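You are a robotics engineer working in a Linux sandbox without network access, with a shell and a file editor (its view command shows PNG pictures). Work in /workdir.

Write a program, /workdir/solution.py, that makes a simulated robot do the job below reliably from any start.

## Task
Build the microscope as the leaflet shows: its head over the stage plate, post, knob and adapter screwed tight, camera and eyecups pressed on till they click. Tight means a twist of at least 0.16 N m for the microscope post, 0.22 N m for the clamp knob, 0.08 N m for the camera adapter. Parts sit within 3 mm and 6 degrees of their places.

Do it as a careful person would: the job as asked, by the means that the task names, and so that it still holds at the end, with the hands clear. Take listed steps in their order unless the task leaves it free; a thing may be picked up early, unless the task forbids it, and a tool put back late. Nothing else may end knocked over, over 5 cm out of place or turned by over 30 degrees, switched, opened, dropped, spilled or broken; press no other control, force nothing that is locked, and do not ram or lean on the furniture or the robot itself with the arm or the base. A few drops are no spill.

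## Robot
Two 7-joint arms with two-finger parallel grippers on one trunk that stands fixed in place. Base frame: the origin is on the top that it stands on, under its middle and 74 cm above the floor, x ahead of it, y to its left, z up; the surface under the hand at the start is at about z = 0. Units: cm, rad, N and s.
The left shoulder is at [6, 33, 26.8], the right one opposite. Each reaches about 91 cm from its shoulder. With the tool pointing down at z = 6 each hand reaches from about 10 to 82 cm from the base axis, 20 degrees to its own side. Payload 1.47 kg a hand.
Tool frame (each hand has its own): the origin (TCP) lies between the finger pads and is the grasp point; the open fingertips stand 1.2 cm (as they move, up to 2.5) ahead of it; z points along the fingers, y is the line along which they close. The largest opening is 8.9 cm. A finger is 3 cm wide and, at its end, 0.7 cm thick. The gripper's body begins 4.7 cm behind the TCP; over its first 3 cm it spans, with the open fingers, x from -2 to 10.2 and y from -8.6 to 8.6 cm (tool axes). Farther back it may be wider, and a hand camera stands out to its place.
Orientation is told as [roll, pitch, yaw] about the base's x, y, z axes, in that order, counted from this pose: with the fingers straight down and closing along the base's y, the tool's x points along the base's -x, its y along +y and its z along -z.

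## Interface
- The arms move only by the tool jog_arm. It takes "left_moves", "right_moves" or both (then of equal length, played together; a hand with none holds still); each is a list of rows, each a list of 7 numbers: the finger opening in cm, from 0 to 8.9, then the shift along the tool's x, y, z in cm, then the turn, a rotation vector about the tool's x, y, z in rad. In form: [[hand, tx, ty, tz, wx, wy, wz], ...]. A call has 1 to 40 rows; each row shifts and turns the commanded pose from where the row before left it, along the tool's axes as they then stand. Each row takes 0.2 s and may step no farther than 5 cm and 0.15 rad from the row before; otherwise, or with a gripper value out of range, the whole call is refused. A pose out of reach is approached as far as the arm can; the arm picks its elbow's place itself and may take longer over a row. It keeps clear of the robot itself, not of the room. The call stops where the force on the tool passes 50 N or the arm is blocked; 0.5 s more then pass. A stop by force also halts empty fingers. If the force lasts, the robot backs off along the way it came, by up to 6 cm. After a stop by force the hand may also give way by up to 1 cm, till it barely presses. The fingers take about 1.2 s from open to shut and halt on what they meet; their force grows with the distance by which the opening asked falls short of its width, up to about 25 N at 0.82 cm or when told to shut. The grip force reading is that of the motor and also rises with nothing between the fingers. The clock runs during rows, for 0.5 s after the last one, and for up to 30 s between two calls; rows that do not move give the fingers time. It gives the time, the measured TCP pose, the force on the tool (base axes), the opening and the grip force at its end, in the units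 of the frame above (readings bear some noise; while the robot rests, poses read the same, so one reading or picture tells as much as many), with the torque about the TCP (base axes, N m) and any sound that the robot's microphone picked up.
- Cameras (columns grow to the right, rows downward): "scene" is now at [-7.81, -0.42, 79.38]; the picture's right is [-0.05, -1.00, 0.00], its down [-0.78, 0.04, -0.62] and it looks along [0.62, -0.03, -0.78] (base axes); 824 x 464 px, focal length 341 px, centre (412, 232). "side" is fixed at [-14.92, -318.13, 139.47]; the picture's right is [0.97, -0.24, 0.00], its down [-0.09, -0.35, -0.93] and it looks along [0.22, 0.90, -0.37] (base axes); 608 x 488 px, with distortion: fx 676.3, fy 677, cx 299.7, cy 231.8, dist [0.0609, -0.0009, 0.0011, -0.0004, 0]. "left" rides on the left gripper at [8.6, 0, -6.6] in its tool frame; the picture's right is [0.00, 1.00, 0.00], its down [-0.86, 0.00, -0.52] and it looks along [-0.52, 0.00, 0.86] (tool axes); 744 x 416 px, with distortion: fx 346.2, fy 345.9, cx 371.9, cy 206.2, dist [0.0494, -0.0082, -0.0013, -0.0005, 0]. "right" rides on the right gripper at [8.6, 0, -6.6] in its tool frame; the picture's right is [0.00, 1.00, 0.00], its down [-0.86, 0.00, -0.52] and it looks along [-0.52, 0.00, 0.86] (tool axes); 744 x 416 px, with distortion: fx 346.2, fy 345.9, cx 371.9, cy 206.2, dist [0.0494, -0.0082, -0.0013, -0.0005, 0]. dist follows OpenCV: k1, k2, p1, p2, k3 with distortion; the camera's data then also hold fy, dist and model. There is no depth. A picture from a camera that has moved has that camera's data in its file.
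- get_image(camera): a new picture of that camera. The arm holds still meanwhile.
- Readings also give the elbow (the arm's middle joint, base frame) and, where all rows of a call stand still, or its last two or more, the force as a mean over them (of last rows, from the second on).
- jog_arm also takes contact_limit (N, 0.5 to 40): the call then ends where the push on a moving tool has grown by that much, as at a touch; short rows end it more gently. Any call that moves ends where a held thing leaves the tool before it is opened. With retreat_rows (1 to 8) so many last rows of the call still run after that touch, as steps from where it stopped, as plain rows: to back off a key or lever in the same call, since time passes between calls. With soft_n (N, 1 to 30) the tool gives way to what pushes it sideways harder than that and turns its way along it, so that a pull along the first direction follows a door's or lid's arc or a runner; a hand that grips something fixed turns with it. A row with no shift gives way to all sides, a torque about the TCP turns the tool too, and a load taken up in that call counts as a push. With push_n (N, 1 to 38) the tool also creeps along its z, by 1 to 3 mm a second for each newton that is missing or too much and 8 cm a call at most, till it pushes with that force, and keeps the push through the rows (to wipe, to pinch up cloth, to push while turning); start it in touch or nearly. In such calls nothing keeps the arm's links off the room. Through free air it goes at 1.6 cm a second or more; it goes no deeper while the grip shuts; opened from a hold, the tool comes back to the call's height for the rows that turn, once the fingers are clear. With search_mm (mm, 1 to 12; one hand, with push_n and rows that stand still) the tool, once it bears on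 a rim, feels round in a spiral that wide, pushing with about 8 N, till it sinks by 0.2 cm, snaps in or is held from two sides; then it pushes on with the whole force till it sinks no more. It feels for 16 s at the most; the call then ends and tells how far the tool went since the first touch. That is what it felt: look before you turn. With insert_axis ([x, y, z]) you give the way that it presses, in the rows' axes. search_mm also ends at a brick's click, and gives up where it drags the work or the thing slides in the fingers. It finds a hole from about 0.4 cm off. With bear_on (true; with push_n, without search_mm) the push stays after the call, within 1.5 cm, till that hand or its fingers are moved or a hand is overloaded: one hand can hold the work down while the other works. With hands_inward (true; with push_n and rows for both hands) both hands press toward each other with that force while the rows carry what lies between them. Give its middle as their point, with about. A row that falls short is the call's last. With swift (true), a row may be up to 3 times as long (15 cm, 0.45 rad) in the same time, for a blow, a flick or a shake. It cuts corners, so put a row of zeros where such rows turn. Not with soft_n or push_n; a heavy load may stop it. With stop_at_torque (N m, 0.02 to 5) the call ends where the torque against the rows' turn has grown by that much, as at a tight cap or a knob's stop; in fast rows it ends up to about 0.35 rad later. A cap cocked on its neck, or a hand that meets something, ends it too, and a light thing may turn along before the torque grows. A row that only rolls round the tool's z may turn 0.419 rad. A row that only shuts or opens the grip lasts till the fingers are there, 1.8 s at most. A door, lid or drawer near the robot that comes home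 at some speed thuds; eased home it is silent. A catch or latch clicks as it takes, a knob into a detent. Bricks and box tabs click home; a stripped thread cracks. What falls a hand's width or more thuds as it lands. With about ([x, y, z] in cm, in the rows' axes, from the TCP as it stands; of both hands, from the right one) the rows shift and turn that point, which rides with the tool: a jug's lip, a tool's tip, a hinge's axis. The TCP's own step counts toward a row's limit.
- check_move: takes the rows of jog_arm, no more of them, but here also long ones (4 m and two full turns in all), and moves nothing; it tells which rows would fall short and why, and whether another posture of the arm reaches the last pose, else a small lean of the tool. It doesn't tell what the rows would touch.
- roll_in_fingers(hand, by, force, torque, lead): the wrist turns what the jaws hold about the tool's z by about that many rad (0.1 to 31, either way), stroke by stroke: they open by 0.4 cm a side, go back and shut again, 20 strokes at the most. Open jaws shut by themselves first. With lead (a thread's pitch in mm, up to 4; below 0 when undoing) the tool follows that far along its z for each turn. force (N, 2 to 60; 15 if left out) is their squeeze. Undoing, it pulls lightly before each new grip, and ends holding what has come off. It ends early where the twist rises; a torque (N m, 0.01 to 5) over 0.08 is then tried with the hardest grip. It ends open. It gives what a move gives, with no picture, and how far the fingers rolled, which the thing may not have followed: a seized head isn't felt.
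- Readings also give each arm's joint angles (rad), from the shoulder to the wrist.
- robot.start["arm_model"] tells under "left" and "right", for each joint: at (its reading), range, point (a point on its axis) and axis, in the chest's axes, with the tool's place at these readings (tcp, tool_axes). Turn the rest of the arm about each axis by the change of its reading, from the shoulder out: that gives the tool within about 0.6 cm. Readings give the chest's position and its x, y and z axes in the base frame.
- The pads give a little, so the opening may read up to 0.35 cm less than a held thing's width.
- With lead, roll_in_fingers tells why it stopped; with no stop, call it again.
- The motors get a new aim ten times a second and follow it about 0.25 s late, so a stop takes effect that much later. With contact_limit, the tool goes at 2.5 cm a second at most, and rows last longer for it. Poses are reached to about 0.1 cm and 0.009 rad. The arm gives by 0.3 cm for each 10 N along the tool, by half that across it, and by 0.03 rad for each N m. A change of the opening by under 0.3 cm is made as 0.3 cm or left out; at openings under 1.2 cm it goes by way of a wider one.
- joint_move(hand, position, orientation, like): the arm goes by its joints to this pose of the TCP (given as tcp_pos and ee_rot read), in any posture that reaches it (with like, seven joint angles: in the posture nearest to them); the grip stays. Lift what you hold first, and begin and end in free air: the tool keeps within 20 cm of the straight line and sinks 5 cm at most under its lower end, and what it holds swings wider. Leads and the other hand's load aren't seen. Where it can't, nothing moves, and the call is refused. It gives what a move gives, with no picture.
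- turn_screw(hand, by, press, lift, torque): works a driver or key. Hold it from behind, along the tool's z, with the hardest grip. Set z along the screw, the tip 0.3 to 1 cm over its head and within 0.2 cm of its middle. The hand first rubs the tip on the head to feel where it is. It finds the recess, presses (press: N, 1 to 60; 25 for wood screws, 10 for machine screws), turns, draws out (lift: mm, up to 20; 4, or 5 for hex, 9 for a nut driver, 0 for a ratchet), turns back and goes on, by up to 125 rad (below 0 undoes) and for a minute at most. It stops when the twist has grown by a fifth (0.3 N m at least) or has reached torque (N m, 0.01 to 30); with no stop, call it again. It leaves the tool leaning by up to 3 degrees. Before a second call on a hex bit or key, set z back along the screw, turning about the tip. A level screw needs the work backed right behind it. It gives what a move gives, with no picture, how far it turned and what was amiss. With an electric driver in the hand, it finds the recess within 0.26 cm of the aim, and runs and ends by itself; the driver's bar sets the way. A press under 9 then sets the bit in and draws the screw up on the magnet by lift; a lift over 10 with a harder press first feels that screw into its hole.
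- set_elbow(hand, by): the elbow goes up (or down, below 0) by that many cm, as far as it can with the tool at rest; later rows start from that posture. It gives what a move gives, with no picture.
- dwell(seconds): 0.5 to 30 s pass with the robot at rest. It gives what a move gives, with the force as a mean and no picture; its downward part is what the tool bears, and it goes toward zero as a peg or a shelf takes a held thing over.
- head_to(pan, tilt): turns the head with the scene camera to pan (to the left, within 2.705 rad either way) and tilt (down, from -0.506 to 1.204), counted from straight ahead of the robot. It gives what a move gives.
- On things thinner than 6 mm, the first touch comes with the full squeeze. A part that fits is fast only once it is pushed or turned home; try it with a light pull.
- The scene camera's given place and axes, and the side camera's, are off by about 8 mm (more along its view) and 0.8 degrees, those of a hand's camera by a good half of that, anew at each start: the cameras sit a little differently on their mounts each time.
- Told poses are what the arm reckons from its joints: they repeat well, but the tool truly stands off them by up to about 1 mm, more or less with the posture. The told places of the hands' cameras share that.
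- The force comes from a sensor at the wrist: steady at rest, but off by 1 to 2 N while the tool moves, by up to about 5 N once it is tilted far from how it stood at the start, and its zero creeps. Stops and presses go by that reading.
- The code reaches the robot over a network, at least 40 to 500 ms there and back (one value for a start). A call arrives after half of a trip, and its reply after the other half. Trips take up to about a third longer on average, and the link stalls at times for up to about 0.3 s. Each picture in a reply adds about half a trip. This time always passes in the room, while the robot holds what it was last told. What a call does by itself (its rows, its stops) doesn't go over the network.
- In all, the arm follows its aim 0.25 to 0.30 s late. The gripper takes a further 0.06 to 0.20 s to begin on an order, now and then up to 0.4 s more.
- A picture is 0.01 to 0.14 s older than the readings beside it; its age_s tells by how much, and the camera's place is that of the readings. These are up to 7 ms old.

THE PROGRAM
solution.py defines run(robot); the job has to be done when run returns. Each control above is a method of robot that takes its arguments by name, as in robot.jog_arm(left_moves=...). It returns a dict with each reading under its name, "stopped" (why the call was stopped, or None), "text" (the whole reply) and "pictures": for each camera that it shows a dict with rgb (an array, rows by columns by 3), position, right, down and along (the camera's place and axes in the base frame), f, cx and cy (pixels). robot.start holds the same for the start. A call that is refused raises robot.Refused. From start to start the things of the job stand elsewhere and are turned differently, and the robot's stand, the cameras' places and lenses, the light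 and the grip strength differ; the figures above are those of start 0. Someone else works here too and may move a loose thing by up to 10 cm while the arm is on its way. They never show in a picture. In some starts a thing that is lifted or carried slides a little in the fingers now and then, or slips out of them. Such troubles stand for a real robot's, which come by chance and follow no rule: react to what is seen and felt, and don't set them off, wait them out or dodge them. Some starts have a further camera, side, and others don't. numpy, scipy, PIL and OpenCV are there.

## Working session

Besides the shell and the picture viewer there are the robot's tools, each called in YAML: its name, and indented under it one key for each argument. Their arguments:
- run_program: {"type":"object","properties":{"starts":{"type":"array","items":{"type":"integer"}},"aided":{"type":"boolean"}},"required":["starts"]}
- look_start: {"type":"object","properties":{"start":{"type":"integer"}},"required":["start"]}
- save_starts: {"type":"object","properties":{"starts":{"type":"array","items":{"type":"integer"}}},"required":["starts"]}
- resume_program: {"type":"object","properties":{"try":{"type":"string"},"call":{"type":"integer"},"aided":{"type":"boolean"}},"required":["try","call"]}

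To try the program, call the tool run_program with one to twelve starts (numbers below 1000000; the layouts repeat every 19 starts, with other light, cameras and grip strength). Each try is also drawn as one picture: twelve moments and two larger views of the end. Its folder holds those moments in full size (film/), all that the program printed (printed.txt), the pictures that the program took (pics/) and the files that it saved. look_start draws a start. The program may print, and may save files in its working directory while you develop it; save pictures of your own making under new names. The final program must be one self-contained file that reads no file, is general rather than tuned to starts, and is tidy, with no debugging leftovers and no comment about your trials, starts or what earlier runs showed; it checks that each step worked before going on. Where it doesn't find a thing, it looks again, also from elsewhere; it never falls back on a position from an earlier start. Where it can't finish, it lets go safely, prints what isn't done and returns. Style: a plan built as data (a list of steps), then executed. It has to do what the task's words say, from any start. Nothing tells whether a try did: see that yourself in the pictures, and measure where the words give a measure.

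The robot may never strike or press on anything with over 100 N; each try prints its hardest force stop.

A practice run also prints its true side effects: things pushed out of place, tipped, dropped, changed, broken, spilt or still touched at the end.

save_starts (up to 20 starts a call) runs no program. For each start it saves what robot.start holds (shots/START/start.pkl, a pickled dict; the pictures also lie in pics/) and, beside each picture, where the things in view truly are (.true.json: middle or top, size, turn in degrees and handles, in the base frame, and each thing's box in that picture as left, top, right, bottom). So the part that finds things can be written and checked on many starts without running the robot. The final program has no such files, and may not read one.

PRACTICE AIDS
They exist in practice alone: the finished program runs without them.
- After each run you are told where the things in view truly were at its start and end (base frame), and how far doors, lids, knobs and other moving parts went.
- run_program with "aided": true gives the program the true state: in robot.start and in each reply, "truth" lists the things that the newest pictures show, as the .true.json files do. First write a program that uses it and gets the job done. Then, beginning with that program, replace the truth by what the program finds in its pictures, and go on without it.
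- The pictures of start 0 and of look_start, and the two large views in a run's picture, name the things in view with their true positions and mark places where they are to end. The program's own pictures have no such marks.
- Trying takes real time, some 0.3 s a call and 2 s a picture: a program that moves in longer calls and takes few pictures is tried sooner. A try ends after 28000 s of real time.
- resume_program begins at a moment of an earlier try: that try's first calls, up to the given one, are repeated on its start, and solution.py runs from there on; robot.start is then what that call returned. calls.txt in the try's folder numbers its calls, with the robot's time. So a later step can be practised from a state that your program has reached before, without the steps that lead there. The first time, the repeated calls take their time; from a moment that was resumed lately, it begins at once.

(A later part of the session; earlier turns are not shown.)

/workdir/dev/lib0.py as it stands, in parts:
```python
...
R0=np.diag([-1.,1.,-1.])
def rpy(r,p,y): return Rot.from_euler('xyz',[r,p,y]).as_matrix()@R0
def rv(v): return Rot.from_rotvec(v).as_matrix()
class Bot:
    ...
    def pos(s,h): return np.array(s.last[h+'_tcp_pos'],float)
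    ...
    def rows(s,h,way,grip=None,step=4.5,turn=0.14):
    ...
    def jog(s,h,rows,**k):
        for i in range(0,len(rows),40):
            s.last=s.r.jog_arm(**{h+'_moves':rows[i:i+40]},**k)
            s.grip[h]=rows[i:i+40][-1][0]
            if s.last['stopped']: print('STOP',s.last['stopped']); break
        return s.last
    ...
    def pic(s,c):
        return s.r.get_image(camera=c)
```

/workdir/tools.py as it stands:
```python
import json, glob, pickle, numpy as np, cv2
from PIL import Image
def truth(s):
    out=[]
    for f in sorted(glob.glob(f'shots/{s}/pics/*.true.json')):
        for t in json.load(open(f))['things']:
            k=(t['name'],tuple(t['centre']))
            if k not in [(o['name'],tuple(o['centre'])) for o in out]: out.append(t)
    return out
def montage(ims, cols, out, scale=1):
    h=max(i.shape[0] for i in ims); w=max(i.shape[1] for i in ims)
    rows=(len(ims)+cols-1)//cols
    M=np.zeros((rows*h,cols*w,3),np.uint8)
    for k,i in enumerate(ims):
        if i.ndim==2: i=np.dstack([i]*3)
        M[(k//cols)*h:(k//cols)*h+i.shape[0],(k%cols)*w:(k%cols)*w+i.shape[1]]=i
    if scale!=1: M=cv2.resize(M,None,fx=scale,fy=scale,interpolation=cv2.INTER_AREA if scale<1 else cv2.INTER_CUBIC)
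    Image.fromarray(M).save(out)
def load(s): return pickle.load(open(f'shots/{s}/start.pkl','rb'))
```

View /workdir/pics/m1.png

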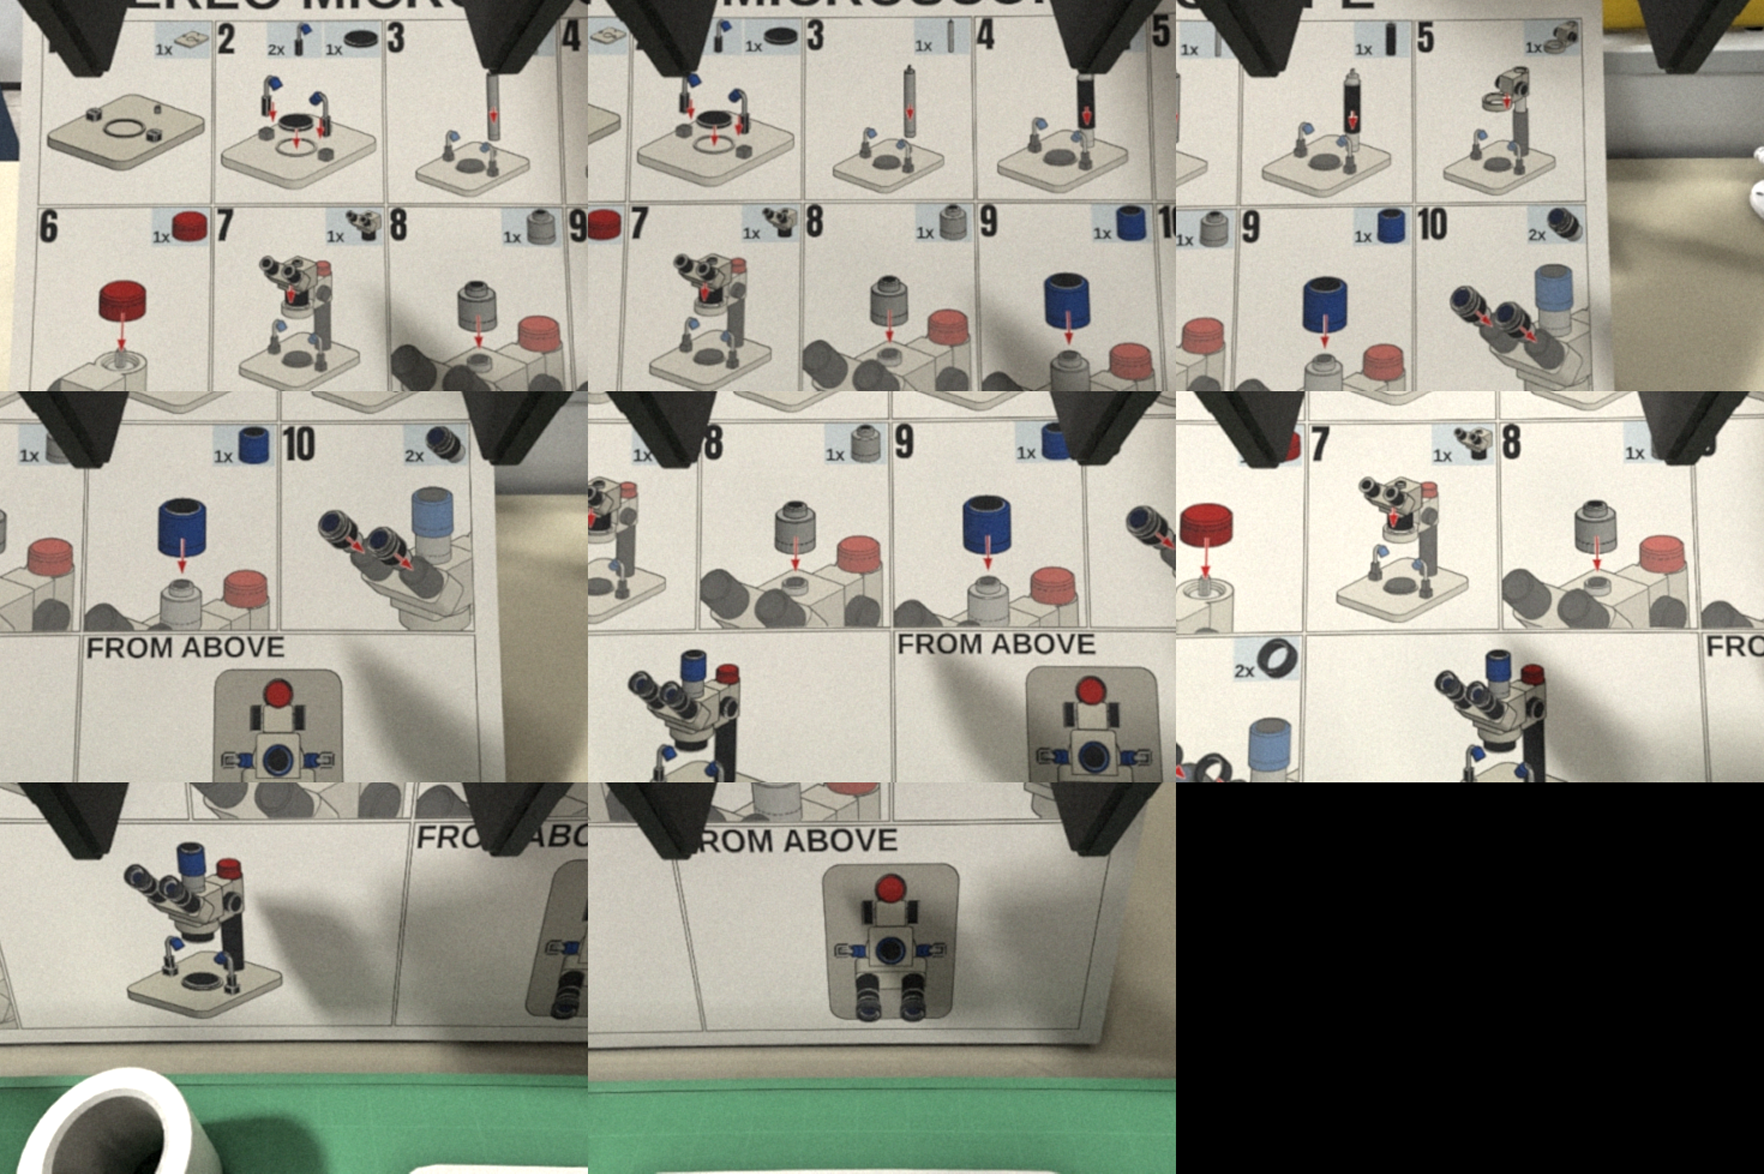

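View /workdir/pics/m2.png

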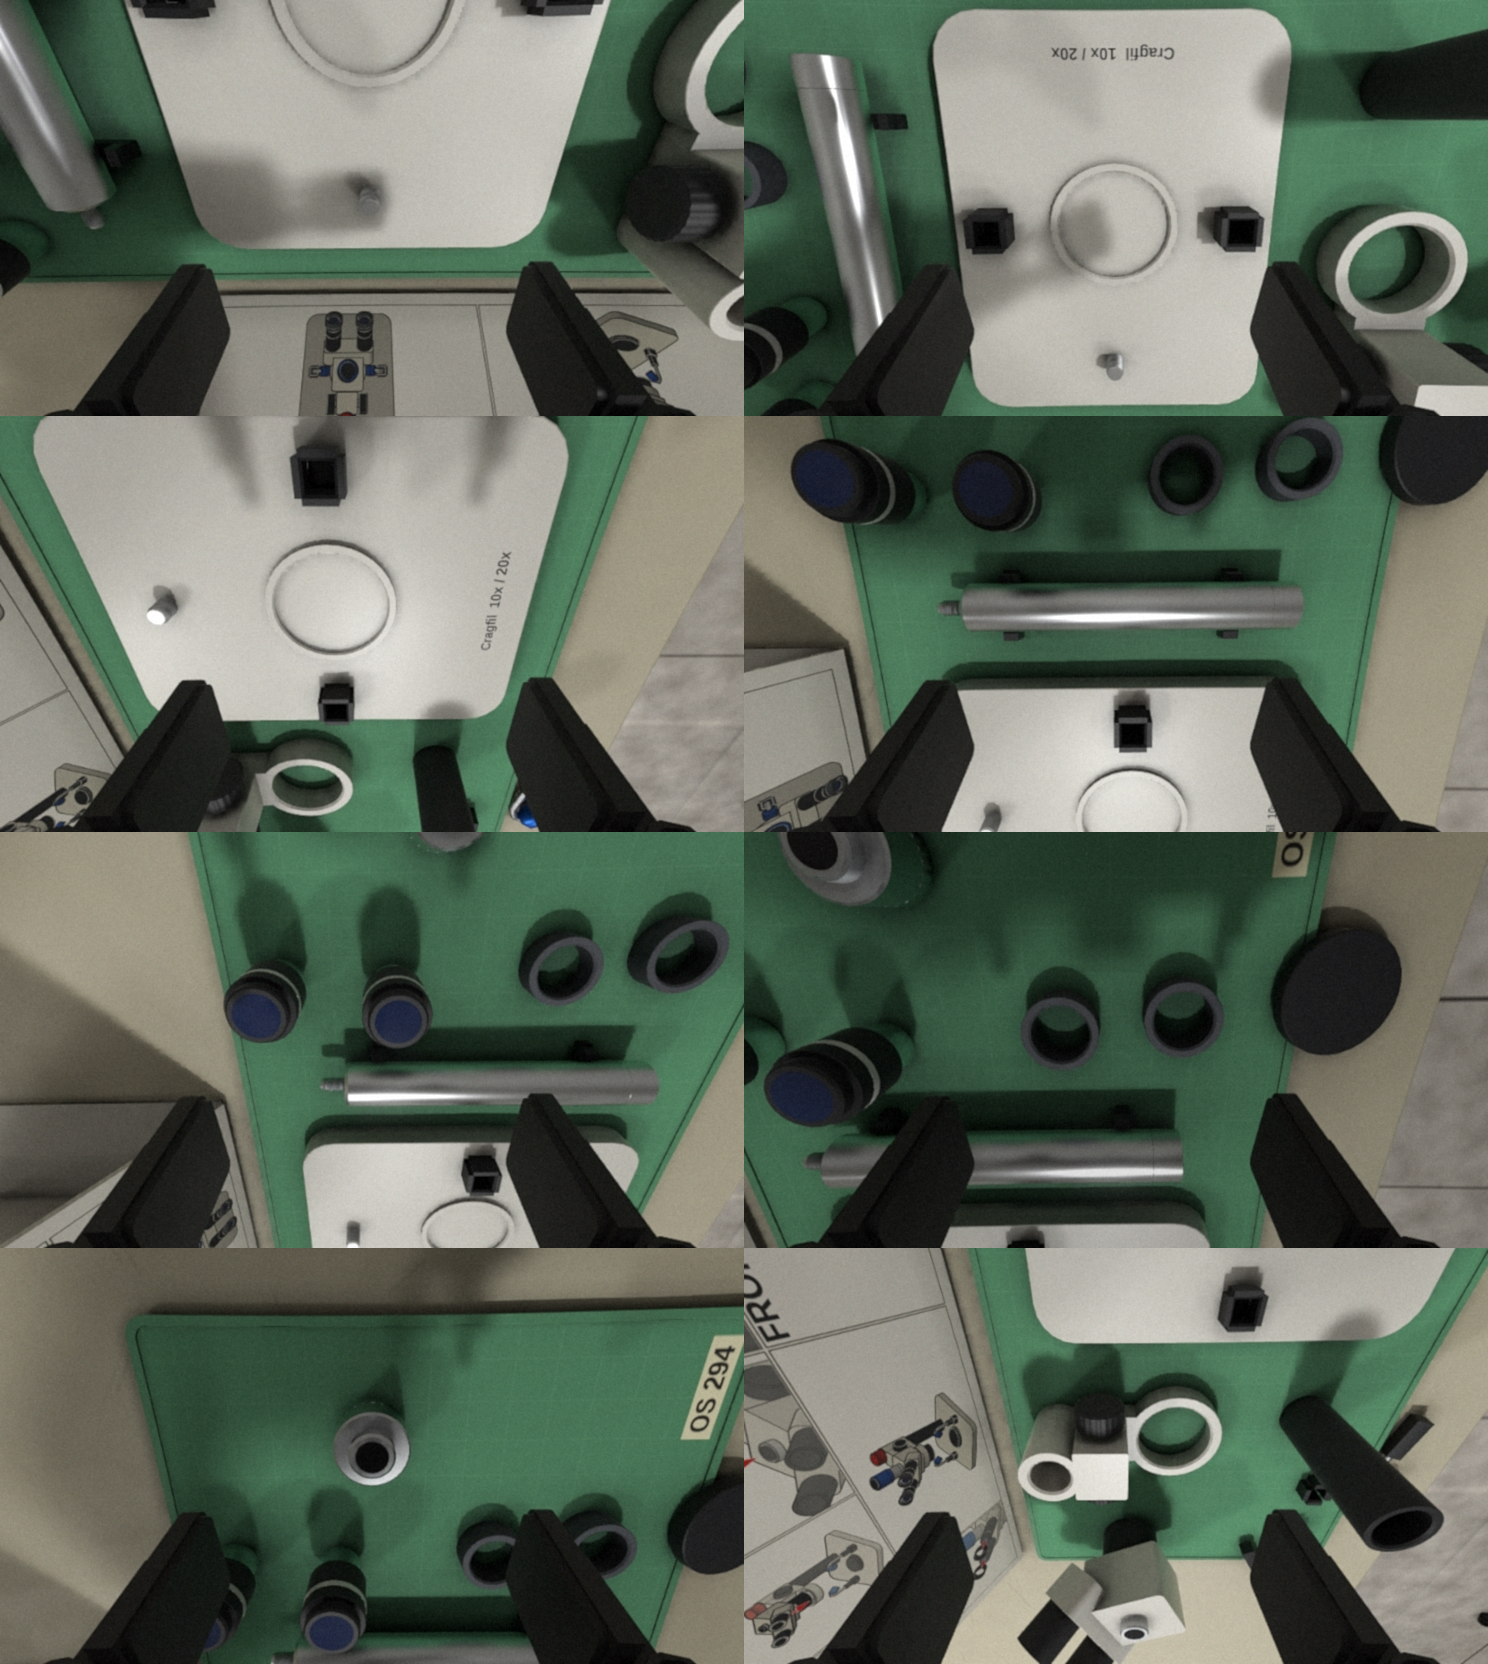

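View /workdir/pics/m3.png

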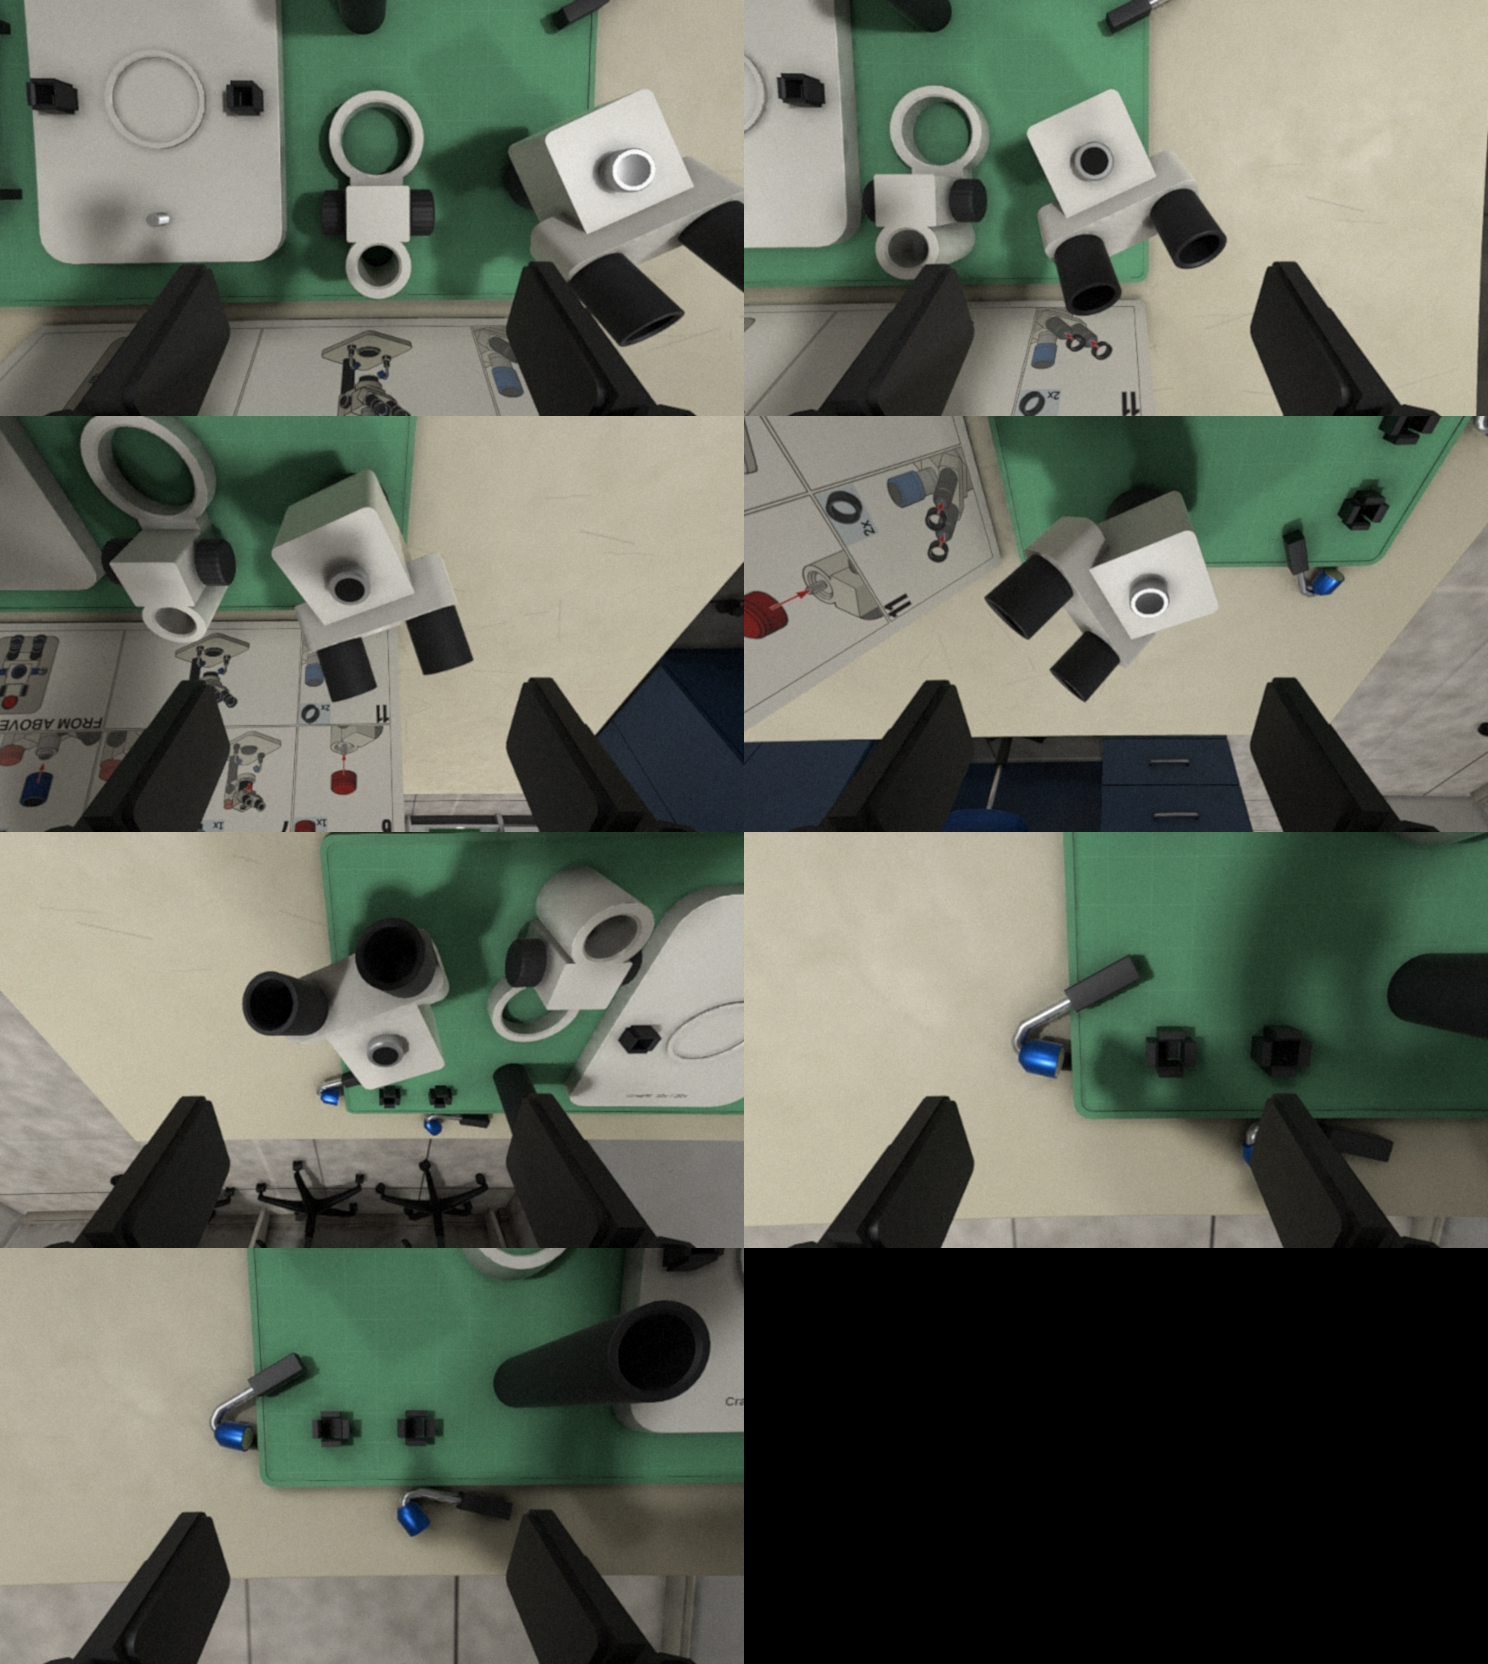

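```bash
cd /workdir
python3 -c "
from tools import *
import collections
S=collections.defaultdict(set)
for s in range(19):
    for t in truth(s): S[t['name']].add(tuple(t['size']))
for k,v in S.items(): print(k,v)
for s in (0,1,5):
    d=load(s)
    for c in ('left','right'):
        p=d['pictures'][c]; R=np.diag([-1,1,-1.])
        print(s,c,np.round(R@(np.array(p['position'])-d[c+'_tcp_pos']),2),p['along'],p['right'],p['f'],p['fy'],p['cx'],p['cy'],p['dist'],p['rgb'].shape)
"
cat > dev/kin0.py <<'EOF'
def skew(v):
    K=np.zeros(v.shape[:-1]+(3,3)); K[...,0,1]=-v[...,2];K[...,0,2]=v[...,1];K[...,1,0]=v[...,2];K[...,1,2]=-v[...,0];K[...,2,0]=-v[...,1];K[...,2,1]=v[...,0]; return K
class Arm:
    def __init__(s,start,h):
        m=start['arm_model'][h]; C=np.array(start['chest axes']).T; c=np.array(start['chest position'])
        s.at=np.array(m['at']); s.lim=np.array(m['range']); s.P=np.array(m['point'])@C.T+c
        s.A=np.array(m['axis'])@C.T; s.A/=np.linalg.norm(s.A,axis=1)[:,None]
        s.tcp=C@m['tcp']+c; s.R=C@np.array(m['tool_axes']).T; s.K=skew(s.A); s.side=1 if h=='left' else -1
    def frames(s,q):
        d=np.atleast_2d(q)-s.at; n=len(d); R=np.tile(np.eye(3),(n,1,1)); t=np.zeros((n,3)); Rs=[];ts=[]
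        for i in range(7):
            Ri=np.eye(3)+np.sin(d[:,i])[:,None,None]*s.K[i]+(1-np.cos(d[:,i]))[:,None,None]*(s.K[i]@s.K[i])
            t=t+np.einsum('nij,nj->ni',R,s.P[i]-Ri@s.P[i]); R=R@Ri; Rs.append(R); ts.append(t)
        return np.stack(Rs,1),np.stack(ts,1)
    def fk(s,q):
        R,t=s.frames(q); return R[:,6]@s.tcp+t[:,6],R[:,6]@s.R
    def ik(s,p,Rg,q0,it=60):
        q=np.array(np.atleast_2d(q0),float)
        for k in range(it):
            R,t=s.frames(q); tp=R[:,6]@s.tcp+t[:,6]; TR=R[:,6]@s.R
            A=np.einsum('nkij,kj->nki',R,s.A); P=np.einsum('nkij,kj->nki',R,s.P)+t
            J=np.concatenate([np.cross(A,tp[:,None]-P)/20,A],2).transpose(0,2,1)
            e=np.concatenate([(p-tp)/20,Rot.from_matrix(Rg@TR.transpose(0,2,1)).as_rotvec()],1)
            J[:,:,2]=0
            dq=np.einsum('nji,nj->ni',J,np.linalg.solve(J@J.transpose(0,2,1)+1e-3*np.eye(6),e[...,None])[...,0])
            dq*=np.minimum(1,0.4/np.maximum(1e-9,np.abs(dq).max(1)))[:,None]
            q=np.clip(q+dq,s.lim[:,0]+.05,s.lim[:,1]-.05)
        return q,np.linalg.norm(e,axis=1)
def to_rpy(R): return [float(a) for a in Rot.from_matrix(R@R0).as_euler('xyz')]
CAM=np.array([8.6,0,-6.6]); AL=np.array([-0.5176,0,0.8556])
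def view(target,dist,yaw,down):
    R=rv([0,0,yaw])@rv([0,down-(np.pi/2-0.544),0])@R0
    return np.array(target)-R@AL*dist-R@CAM,R
def jmove(b,arms,h,p,R,q3=0.):
    a=arms[h]; seeds=[[0.4,0.2,q3,1.6,0,1.3,z] for z in(-2,0,2)]
    q,e=a.ik(np.array(p,float),R,seeds); i=np.argmin(e+0.0001*np.abs(q[:,6]))
    if e[i]>0.01: print('no ik',p); return False
    t=b.last['t']
    try: b.last=b.r.joint_move(hand=h,position=[float(x) for x in p],orientation=to_rpy(R),like=[float(x) for x in q[i]])
    except b.r.Refused as ex: print('refused',p,ex); return False
    print(h,'dt %.1f'%(b.last['t']-t),'err',np.round(b.pos(h)-p,2),'dq',np.round(np.array(b.last[h+'_joint angles'])-q[i],2),'fkerr',np.round(a.fk(b.last[h+'_joint angles'])[0][0]-b.pos(h),2),b.last['stopped'])
    return True
EOF
cat dev/lib0.py dev/kin0.py > solution.py; cat >> solution.py <<'EOF'
def run(robot):
    b=Bot(robot); arms={h:Arm(robot.start,h) for h in('left','right')}; log=[]
    def shot(c,tag):
        r=b.pic(c); log.append(dict(tag=tag,cam=c,pic=r['pictures'][c],state={k:v for k,v in b.last.items() if k not in('pictures','text','truth','arm_model')}))
    pi=np.pi
    jmove(b,arms,'left',[30,55,36],rpy(0,0,pi/2)); print(b.last['text'][-600:])
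    h='right'
    jmove(b,arms,h,[50,-18,36],rpy(0,0,-pi/2))
    for tag,t,d,y,dn in [('base',[52,-8,2],26,-pi/2,1.5),('base',[52,-8,2],26,-pi,1.2),('base',[52,-8,2],28,-pi/4,1.1),('base',[52,-8,2],26,-1.45*pi,1.0),
        ('base',[54,-8,2],20,-pi/2,0.8),('arm',[45,-23,4],22,-pi/2,0.7),('arm',[45,-23,4],22,-pi,1.0),
        ('head',[44.5,-37,7],24,-pi/2,0.9),('head',[44.5,-37,7],24,-pi,0.8),('head',[44.5,-37,7],24,-1.35*pi,0.5),('head',[44.5,-37,7],24,-1.5*pi,0.6),('head',[44.5,-37,7],24,-1.5*pi,1.3),('head',[44.5,-37,7],24,0.4,0.9),
        ('lamp',[61,-39,1],16,-1.5*pi,1.3),('lamp',[61,-39,1],16,-pi,1.1),('lamp',[61,-39,1],16,0,1.1),('lamp',[68,-28,1],16,0.3,1.1)]:
        p,R=view(t,d,y,dn)
        if jmove(b,arms,h,[p[0],p[1],28],R):
            b.jog(h,b.rows(h,[(p,R)])); shot(h,tag); b.jog(h,b.rows(h,[([p[0],p[1],28],R)]))
    jmove(b,arms,h,[35,-50,36],rpy(0,0,-pi/2))
    h='left'
    for tag,t,d,y,dn in [('base',[52,-8,2],26,pi/2,1.5),('base',[52,-8,2],26,pi,1.2),('base',[52,-8,2],28,pi/4,1.1),('base',[52,-8,2],26,1.45*pi,1.0),
        ('eye',[43,10.6,3],16,pi,0.8),('eye',[43,10.6,3],16,1.5*pi,0.6),('eye',[43,10.6,3],16,pi/2,1.2),('cup',[57,12,2],16,1.5*pi,0.7),('cup',[57,12,2],16,0,1.2),
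        ('adapter',[48,18.5,3],15,1.5*pi,0.6),('adapter',[48,18.5,3],15,pi,1.2),('adapter',[48,18.5,3],15,pi/2,0.8),
        ('camera',[52,30,2],15,pi/2,0.6),('camera',[52,30,2],15,pi,1.2),('camera',[52,30,2],15,0,0.9),('knob',[68,24,1],15,0,0.7),('knob',[68,24,1],15,pi/2,1.2),('plate',[67,13,1],17,0,0.8),('plate',[67,13,1],17,1.6*pi,0.8)]:
        p,R=view(t,d,y,dn)
        if jmove(b,arms,h,[p[0],p[1],28],R):
            b.jog(h,b.rows(h,[(p,R)])); shot(h,tag); b.jog(h,b.rows(h,[([p[0],p[1],28],R)]))
    # the right gripper seen by the left camera
    jmove(b,arms,'right',[50,-10,22],rpy(0,0,-pi/2))
    jmove(b,arms,'left',*view([50,-10,28],30,1.5*pi,0.2))
    for g in (8.9,6,4,2.5,1,0):
        b.jog('right',[[g,0,0,0,0,0,0]]); shot('left','grip'); shot('right','own')
    b.jog('right',[[8.9,0,0,0,0,0,0]])
    jmove(b,arms,'right',[50,-10,22],rpy(0,0,-pi)); shot('left','grip')
    b.jog('right',[[2,0,0,0,0,0,0]]); shot('left','grip')
    jmove(b,arms,'left',*view([35,-20,40],60,1.4*pi,0.0)); shot('left','armview'); shot('scene','armview'); shot('side','armview')
    pickle.dump(log,open('log.pkl','wb'))
EOF
```

```text
stage plate {(5.8, 5.8, 0.8)}
spot lamp {(3.8, 1.8, 7.6)}
spacer sleeve {(3.4, 3.2, 11.0)}
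focus arm {(7.4, 13.6, 6.0)}
microscope head {(9.6, 11.2, 11.8)}
eyepiece {(3.1, 3.1, 5.0)}
microscope post {(2.5, 2.5, 18.1)}
clamp knob {(3.6, 3.6, 1.9)}
eyecup {(3.5, 3.3, 1.5)}
camera adapter {(3.4, 3.4, 3.8)}
microscope camera {(4.0, 4.0, 3.8)}
microscope leaflet {(42.0, 19.3, 26.5)}
microscope base {(17.0, 22.0, 3.0)}
work tray {(64.0, 29.0, 2.1)}
0 left [ 8.6   0.06 -6.69] [ 5.176e-01  7.000e-04 -8.556e-01] [5.0e-04 1.0e+00 1.2e-03] 346.2 345.9 371.9 206.2 [ 0.0494 -0.0082 -0.0013 -0.0005  0.    ] (416, 744, 3)
0 right [ 8.77 -0.03 -6.59] [ 5.176e-01  8.000e-04 -8.557e-01] [6.0e-04 1.0e+00 1.3e-03] 346.2 345.9 371.9 206.2 [ 0.0494 -0.0082 -0.0013 -0.0005  0.    ] (416, 744, 3)
1 left [ 8.58 -0.05 -6.71] [ 0.517  -0.0016 -0.856 ] [ 2.e-03  1.e+00 -8.e-04] 346.2 345.9 371.9 206.2 [ 0.0494 -0.0082 -0.0013 -0.0005  0.    ] (416, 744, 3)
1 right [ 8.73  0.16 -6.56] [ 0.518  -0.0012 -0.8554] [ 2.2e-03  1.0e+00 -1.0e-04] 346.2 345.9 371.9 206.2 [ 0.0494 -0.0082 -0.0013 -0.0005  0.    ] (416, 744, 3)
5 left [ 8.6  -0.07 -6.69] [ 0.5178  0.0019 -0.8556] [-0.0018  1.      0.0012] 346.2 345.9 371.9 206.2 [ 0.0494 -0.0082 -0.0013 -0.0005  0.    ] (416, 744, 3)
5 right [ 8.61  0.15 -6.58] [ 0.5166  0.002  -0.8562] [-0.0011  1.      0.0016] 346.2 345.9 371.9 206.2 [ 0.0494 -0.0082 -0.0013 -0.0005  0.    ] (416, 744, 3)
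```

run_program:
  starts: [0]

```text
start 0: the program ran to its end; ended at 254 s after 168 calls; force stops 1, the hardest at 50 N; side effects: none; picture: runs/004_start0/film.png
truly, at the start (base frame, cm): stage plate middle [67.4, 12.9, 0.9], turned -157.0 degrees; spot lamp middle [68.2, -27.0, 0.9], turned -13.0 degrees; spot lamp middle [60.7, -39.5, 1.2], turned 28.0 degrees; spacer sleeve middle [59.1, -22.6, 6.2], turned -30.0 degrees; focus arm middle [45.9, -23.5, 3.7], turned 90.0 degrees; microscope head middle [44.5, -36.9, 6.6], turned -65.0 degrees; eyepiece middle [40.3, 10.8, 3.2], turned -22.0 degrees; eyepiece middle [46.2, 10.5, 3.2], turned 128.0 degrees; microscope post middle [51.3, 5.1, 2.4], turned 90.0 degrees; clamp knob middle [68.4, 24.2, 1.0], turned 25.0 degrees; eyecup middle [54.7, 11.5, 1.5], turned 90.0 degrees; eyecup middle [60.2, 12.1, 1.5], turned 13.0 degrees; camera adapter middle [48.1, 18.5, 2.6], turned -3.0 degrees; microscope camera middle [52.1, 30.3, 1.9], turned 86.0 degrees; microscope leaflet middle [25.8, -18.7, 13.3], turned 90.0 degrees; microscope base middle [51.5, -8.0, 2.2], turned 90.0 degrees
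truly, at the end (base frame, cm): stage plate middle [67.4, 12.9, 0.9], turned -157.0 degrees; spot lamp middle [68.2, -27.0, 0.9], turned -13.0 degrees; spot lamp middle [60.7, -39.5, 1.2], turned 28.0 degrees; spacer sleeve middle [59.1, -22.6, 6.2], turned -30.0 degrees; focus arm middle [45.9, -23.5, 3.7], turned 90.0 degrees; microscope head middle [44.5, -36.9, 6.6], turned -65.0 degrees; eyepiece middle [40.3, 10.8, 3.2], turned -22.0 degrees; eyepiece middle [46.2, 10.5, 3.2], turned 128.0 degrees; microscope post middle [51.3, 5.1, 2.4], turned 90.0 degrees; clamp knob middle [68.4, 24.2, 1.0], turned 25.0 degrees; eyecup middle [54.7, 11.5, 1.5], turned 90.0 degrees; eyecup middle [60.2, 12.1, 1.5], turned 13.0 degrees; camera adapter middle [48.1, 18.5, 2.6], turned -3.0 degrees; microscope camera middle [52.1, 30.3, 1.9], turned 86.0 degrees; microscope base middle [51.5, -8.0, 2.2], turned 90.0 degrees; work tray middle [51.5, -8.0, 1.1], turned 90.0 degrees
0.01 -0.03 -0.01  0.02  0.01 -0.01] fkerr [ 0.01 -0.01  0.01] None
left dt 3.6 err [-0.06  0.01  0.  ] dq [-0.03 -0.    0.04  0.01 -0.03 -0.    0.01] fkerr [-0.03 -0.01 -0.05] None
left dt 5.0 err [-0.02 -0.05 -0.06] dq [ 0. -0. -0.  0. -0. -0.  0.] fkerr [-0.    0.02  0.03] None
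left dt 2.7 err [0.03 0.03 0.07] dq [-0.07 -0.    0.07  0.   -0.   -0.   -0.  ] fkerr [0.   0.01 0.03] None
left dt 2.3 err [-0.01  0.06  0.05] dq [ 0.    0.   -0.01 -0.    0.    0.01 -0.  ] fkerr [ 0.01 -0.02 -0.  ] None
left dt 4.1 err [ 0.    0.01 -0.04] dq [ 0.06  0.   -0.05  0.   -0.01 -0.    0.01] fkerr [ 0.02  0.02 -0.05] None
left dt 4.1 err [-0.01 -0.01 -0.01] dq [ 0.06  0.   -0.06 -0.    0.    0.   -0.  ] fkerr [-0.02  0.   -0.1 ] None
left dt 5.9 err [-0.05 -0.05 -0.06] dq [-0.03 -0.    0.05  0.01 -0.02 -0.    0.01] fkerr [-0.    0.05 -0.01] None
left dt 5.6 err [ 0.    0.02 -0.01] dq [-0.01  0.    0.   -0.    0.    0.   -0.  ] fkerr [-0.02  0.   -0.  ] None
left dt 2.1 err [0.02 0.03 0.  ] dq [-0.04 -0.    0.03  0.    0.02 -0.   -0.02] fkerr [0.04 0.02 0.04] None
left dt 2.5 err [0.01 0.01 0.04] dq [ 0.03  0.   -0.03 -0.   -0.   -0.    0.  ] fkerr [ 0.01  0.   -0.03] None
left dt 1.9 err [-0.06 -0.12  0.03] dq [ 0.07  0.   -0.07 -0.    0.01  0.   -0.  ] fkerr [0.01 0.01 0.03] None
left dt 2.3 err [0.01 0.03 0.07] dq [ 0.  0. -0. -0. -0.  0.  0.] fkerr [-0.02 -0.01 -0.02] None
no ik [np.float64(52.04095672759412), np.float64(30.0), 28]
left dt 4.3 err [0.01 0.   0.02] dq [-0.03 -0.    0.03  0.   -0.01 -0.    0.01] fkerr [ 0.    0.08 -0.04] None
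left dt 2.5 err [ 0.03 -0.01  0.05] dq [-0.    0.01  0.   -0.01 -0.    0.01  0.  ] fkerr [-0.    0.03  0.02] None
left dt 2.2 err [ 0.02 -0.04  0.  ] dq [-0.03  0.    0.04 -0.01 -0.01  0.01  0.  ] fkerr [-0.03 -0.09  0.01] None
left dt 6.3 err [-0.01  0.01  0.04] dq [ 0.03 -0.   -0.04  0.    0.02  0.   -0.01] fkerr [-0.05 -0.07  0.04] None
right dt 2.0 err [0.02 0.05 0.05] dq [ 0.01 -0.   -0.01  0.   -0.    0.    0.  ] fkerr [-0.07 -0.07 -0.04] None
left dt 1.8 err [-0.02 -0.02  0.05] dq [-0.07  0.    0.06 -0.01  0.    0.01 -0.  ] fkerr [-0.03 -0.06  0.04] None
right dt 2.6 err [-0.01  0.03  0.  ] dq [ 0.06 -0.   -0.06  0.    0.    0.   -0.  ] fkerr [-0.04 -0.02  0.01] None
left dt 1.8 err [ 1.35 -6.38 -2.11] dq [ 0.16 -0.1  -0.01  0.17 -0.   -0.25  0.09] fkerr [-0.01 -0.07 -0.  ] stopped (left hand): the force on the tool passed its limit at 50 N (the readings are from after the stop); the commanded pose is now the measured one
```

```bash
cd /workdir; d=$(ls -d runs/*|tail -1); ls $d; head -c 3500 $d/printed.txt
```

```text
calls.txt
film
film.png
log.pkl
pics
printed.txt
solution.py
left dt 1.9 err [  9.58 -11.98  -2.84] dq [ 0.62  0.07 -0.14  0.02 -0.05 -0.09 -0.15] fkerr [ 0.02 -0.03  0.03] stopped (left hand): the arm was blocked; the commanded pose is now the measured one
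5.5]
right_tcp_pos: [37.25, -12.03, 32.17]
right_ee_rot: [0.0, 0.0, 0.0]
right_wrist_force: [0.0, 0.0, 0.1]
right_wrist_torque: [0.01, -0.01, 0.0]
right_grip_width: 8.88
right_gripper_force: 0.0
right_joint angles: [1.101, -0.387, -0.421, 2.117, -0.157, 1.382, -2.402]
right_elbow: [4.91, -39.89, 55.69]
the left forearm leant on something, up to 92 N
chest position: [-0.01, -0.01, 26.81]
chest axes: [[1.0, 0.0001, 0.0], [-0.0001, 1.0, 0.0001], [0.0, -0.0001, 1.0]]
head pan, tilt: [-0.052, 0.901]
stops so far: 1
stopped (left hand): the arm was blocked; the commanded pose is now the measured one
right dt 2.2 err [ 0.01 -0.01 -0.04] dq [ 0.07  0.   -0.07  0.   -0.    0.    0.01] fkerr [-0.06 -0.   -0.02] None
right dt 1.4 err [-0.04 -0.01 -0.02] dq [ 0.1   0.   -0.11 -0.    0.    0.   -0.  ] fkerr [-0.01 -0.    0.02] None
right dt 3.2 err [0.01 0.01 0.  ] dq [ 0.02  0.   -0.01 -0.   -0.    0.    0.  ] fkerr [-0.02  0.02  0.01] None
right dt 3.6 err [-0.03 -0.01 -0.04] dq [-0.02 -0.    0.02  0.01 -0.01 -0.    0.01] fkerr [ 0.03 -0.05  0.03] None
right dt 4.9 err [0. 0. 0.] dq [ 0.15  0.   -0.16 -0.    0.02  0.   -0.01] fkerr [0.   0.04 0.04] None
right dt 3.9 err [ 0.04 -0.01 -0.04] dq [-0.05  0.    0.06 -0.   -0.02  0.    0.01] fkerr [-0.01 -0.03  0.05] None
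right dt 2.4 err [-0.02  0.12 -0.05] dq [-0.02 -0.    0.02  0.   -0.   -0.01  0.  ] fkerr [-0.02 -0.04  0.  ] None
right dt 2.2 err [ 0.01  0.07 -0.01] dq [ 0.08  0.   -0.08 -0.   -0.01  0.    0.01] fkerr [-0.01 -0.05  0.03] None
right dt 2.7 err [0.09 0.03 0.05] dq [ 0.01  0.   -0.   -0.   -0.   -0.    0.  ] fkerr [0.01 0.01 0.05] None
right dt 3.2 err [-0.03  0.05  0.02] dq [ 0.05 -0.   -0.05 -0.    0.01  0.   -0.  ] fkerr [0.01 0.03 0.05] None
right dt 1.6 err [-0.01 -0.02  0.01] dq [ 0. -0. -0. -0.  0.  0.  0.] fkerr [ 0.01 -0.01  0.05] None
right dt 1.3 err [ 0.03 -0.01 -0.04] dq [ 0.07  0.   -0.07  0.   -0.   -0.    0.01] fkerr [-0.04 -0.05  0.01] None
right dt 1.8 err [ 0.06  0.   -0.01] dq [-0.02 -0.    0.02  0.    0.   -0.    0.  ] fkerr [-0.03 -0.06  0.05] None
right dt 1.7 err [0.06 0.   0.04] dq [-0. -0.  0.  0.  0. -0.  0.] fkerr [-0.04 -0.03 -0.01] None
right dt 2.6 err [-0.06 -0.1   0.01] dq [-0.01 -0.    0.   -0.    0.    0.   -0.01] fkerr [-0.  -0.1  0. ] None
right dt 2.9 err [0.01 0.   0.04] dq [-0.06 -0.    0.07  0.   -0.01  0.    0.01] fkerr [-0.07 -0.05 -0.01] None
no ik [np.float64(61.836068628550095), np.float64(-39.0), 28]
right dt 4.3 err [-0.01  0.03 -0.05] dq [ 0.04 -0.   -0.09  0.    0.06 -0.   -0.02] fkerr [ 0.02 -0.    0.08] None
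right dt 6.4 err [0.03 0.04 0.05] dq [ 0.03 -0.   -0.02 -0.   -0.01  0.    0.01] fkerr [0.02 0.04 0.09] None
left dt 2.3 err [ 0.02 -0.03 -0.06] dq [-0.04  0.    0.05 -0.   -0.01 -0.    0.01] fkerr [-0.07 -0.06  0.03] None
left dt 3.1 err [ 0.05 -0.02 -0.01] dq [ 0.02  0.01 -0.03 -0.01  0.02  0.01 -0.01] fkerr [ 0.01 -0.01  0.01] None
left dt 3.6 err [-0.06  0.01  0.  ] dq [-0.03 -0.    0.04  0.01 -0.03 -0.    0.01] fkerr [-0.03 -0.01 -0.05] None
left dt 5.0 err [-0.02 -0.05 -0.06] dq [ 0. -0. -0.  0. -0. -0.  0.] fkerr [-0.    0.02  0.03] None
left dt 2.7 err [0.03 0.03 0.07] dq [-0.07 -0.    0.07  0.   -0.   -0.   -0.  ] fkerr [0.   0.01 0.03] None
left dt 2.3 err [-0.01  0.06  0.05] dq [ 0.    0.   -0.01 -0.    0.    0.01 -0.  ] fker
```

View /workdir/runs/004_start0/film.png

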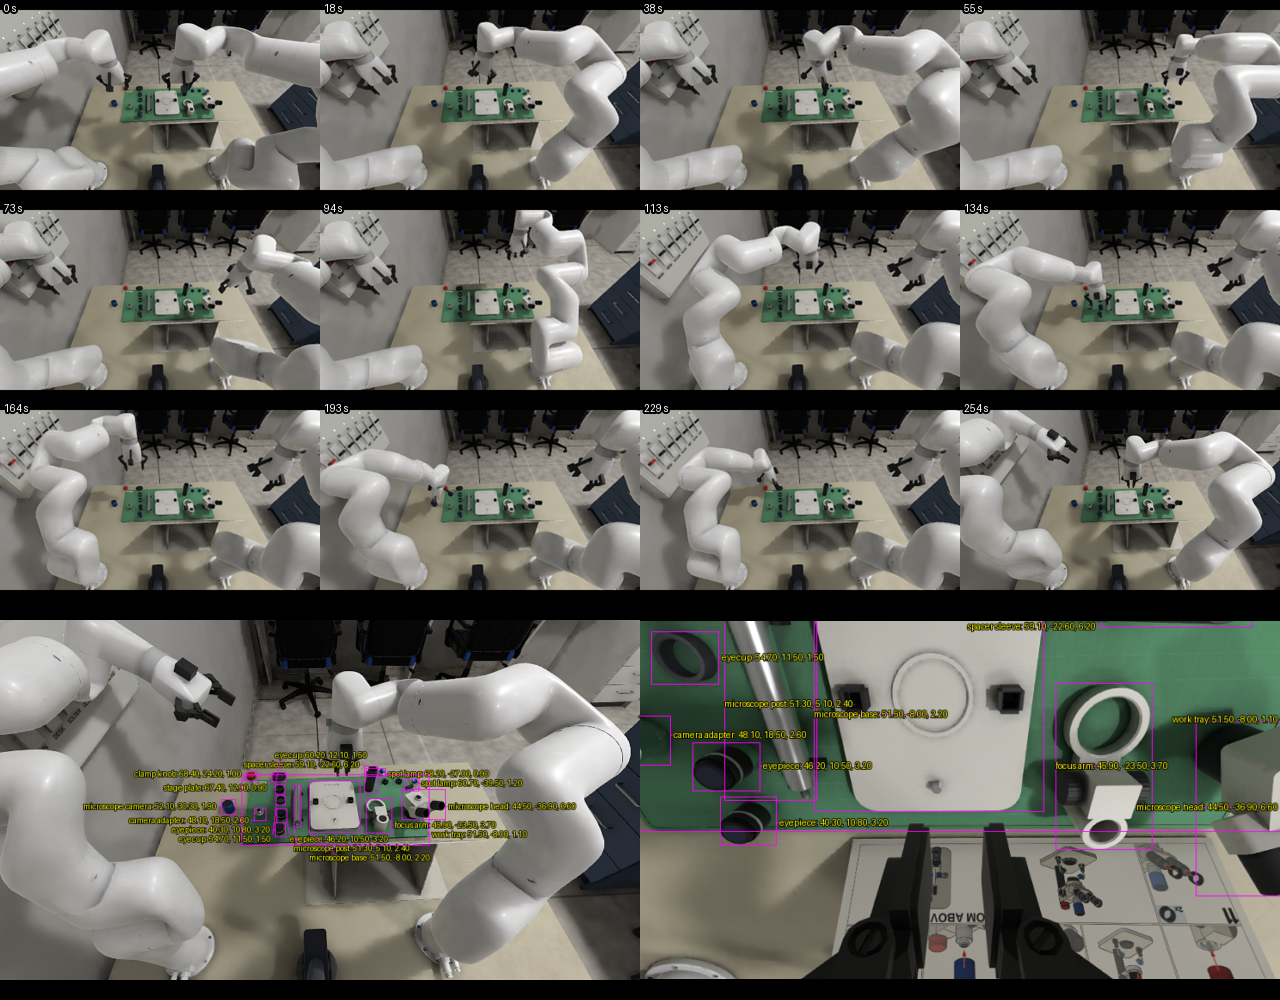

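```bash
cd /workdir; python3 -c "
from tools import *
L=pickle.load(open('runs/004_start0/log.pkl','rb'))
print([(i,l['tag'],l['cam']) for i,l in enumerate(L)])
g=[l['pic']['rgb'] for l in L if l['tag']=='grip']
own=[l['pic']['rgb'] for l in L if l['tag']=='own']
montage([x[0:330,200:560] for x in g],4,'pics/m1.png')
print([l['state']['right_grip_width'] for l in L if l['tag']=='own'])
montage(own,3,'pics/m2.png',0.5)
"
```

```text
[(0, 'base', 'right'), (1, 'base', 'right'), (2, 'base', 'right'), (3, 'base', 'right'), (4, 'base', 'right'), (5, 'arm', 'right'), (6, 'arm', 'right'), (7, 'head', 'right'), (8, 'head', 'right'), (9, 'head', 'right'), (10, 'head', 'right'), (11, 'head', 'right'), (12, 'head', 'right'), (13, 'lamp', 'right'), (14, 'lamp', 'right'), (15, 'lamp', 'right'), (16, 'base', 'left'), (17, 'base', 'left'), (18, 'base', 'left'), (19, 'base', 'left'), (20, 'eye', 'left'), (21, 'eye', 'left'), (22, 'eye', 'left'), (23, 'cup', 'left'), (24, 'cup', 'left'), (25, 'adapter', 'left'), (26, 'adapter', 'left'), (27, 'adapter', 'left'), (28, 'camera', 'left'), (29, 'camera', 'left'), (30, 'knob', 'left'), (31, 'knob', 'left'), (32, 'plate', 'left'), (33, 'plate', 'left'), (34, 'grip', 'left'), (35, 'own', 'right'), (36, 'grip', 'left'), (37, 'own', 'right'), (38, 'grip', 'left'), (39, 'own', 'right'), (40, 'grip', 'left'), (41, 'own', 'right'), (42, 'grip', 'left'), (43, 'own', 'right'), (44, 'grip', 'left'), (45, 'own', 'right'), (46, 'grip', 'left'), (47, 'grip', 'left'), (48, 'armview', 'left'), (49, 'armview', 'scene'), (50, 'armview', 'side')]
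[8.88, 6.01, 3.99, 2.48, 0.96, 0.0]
```

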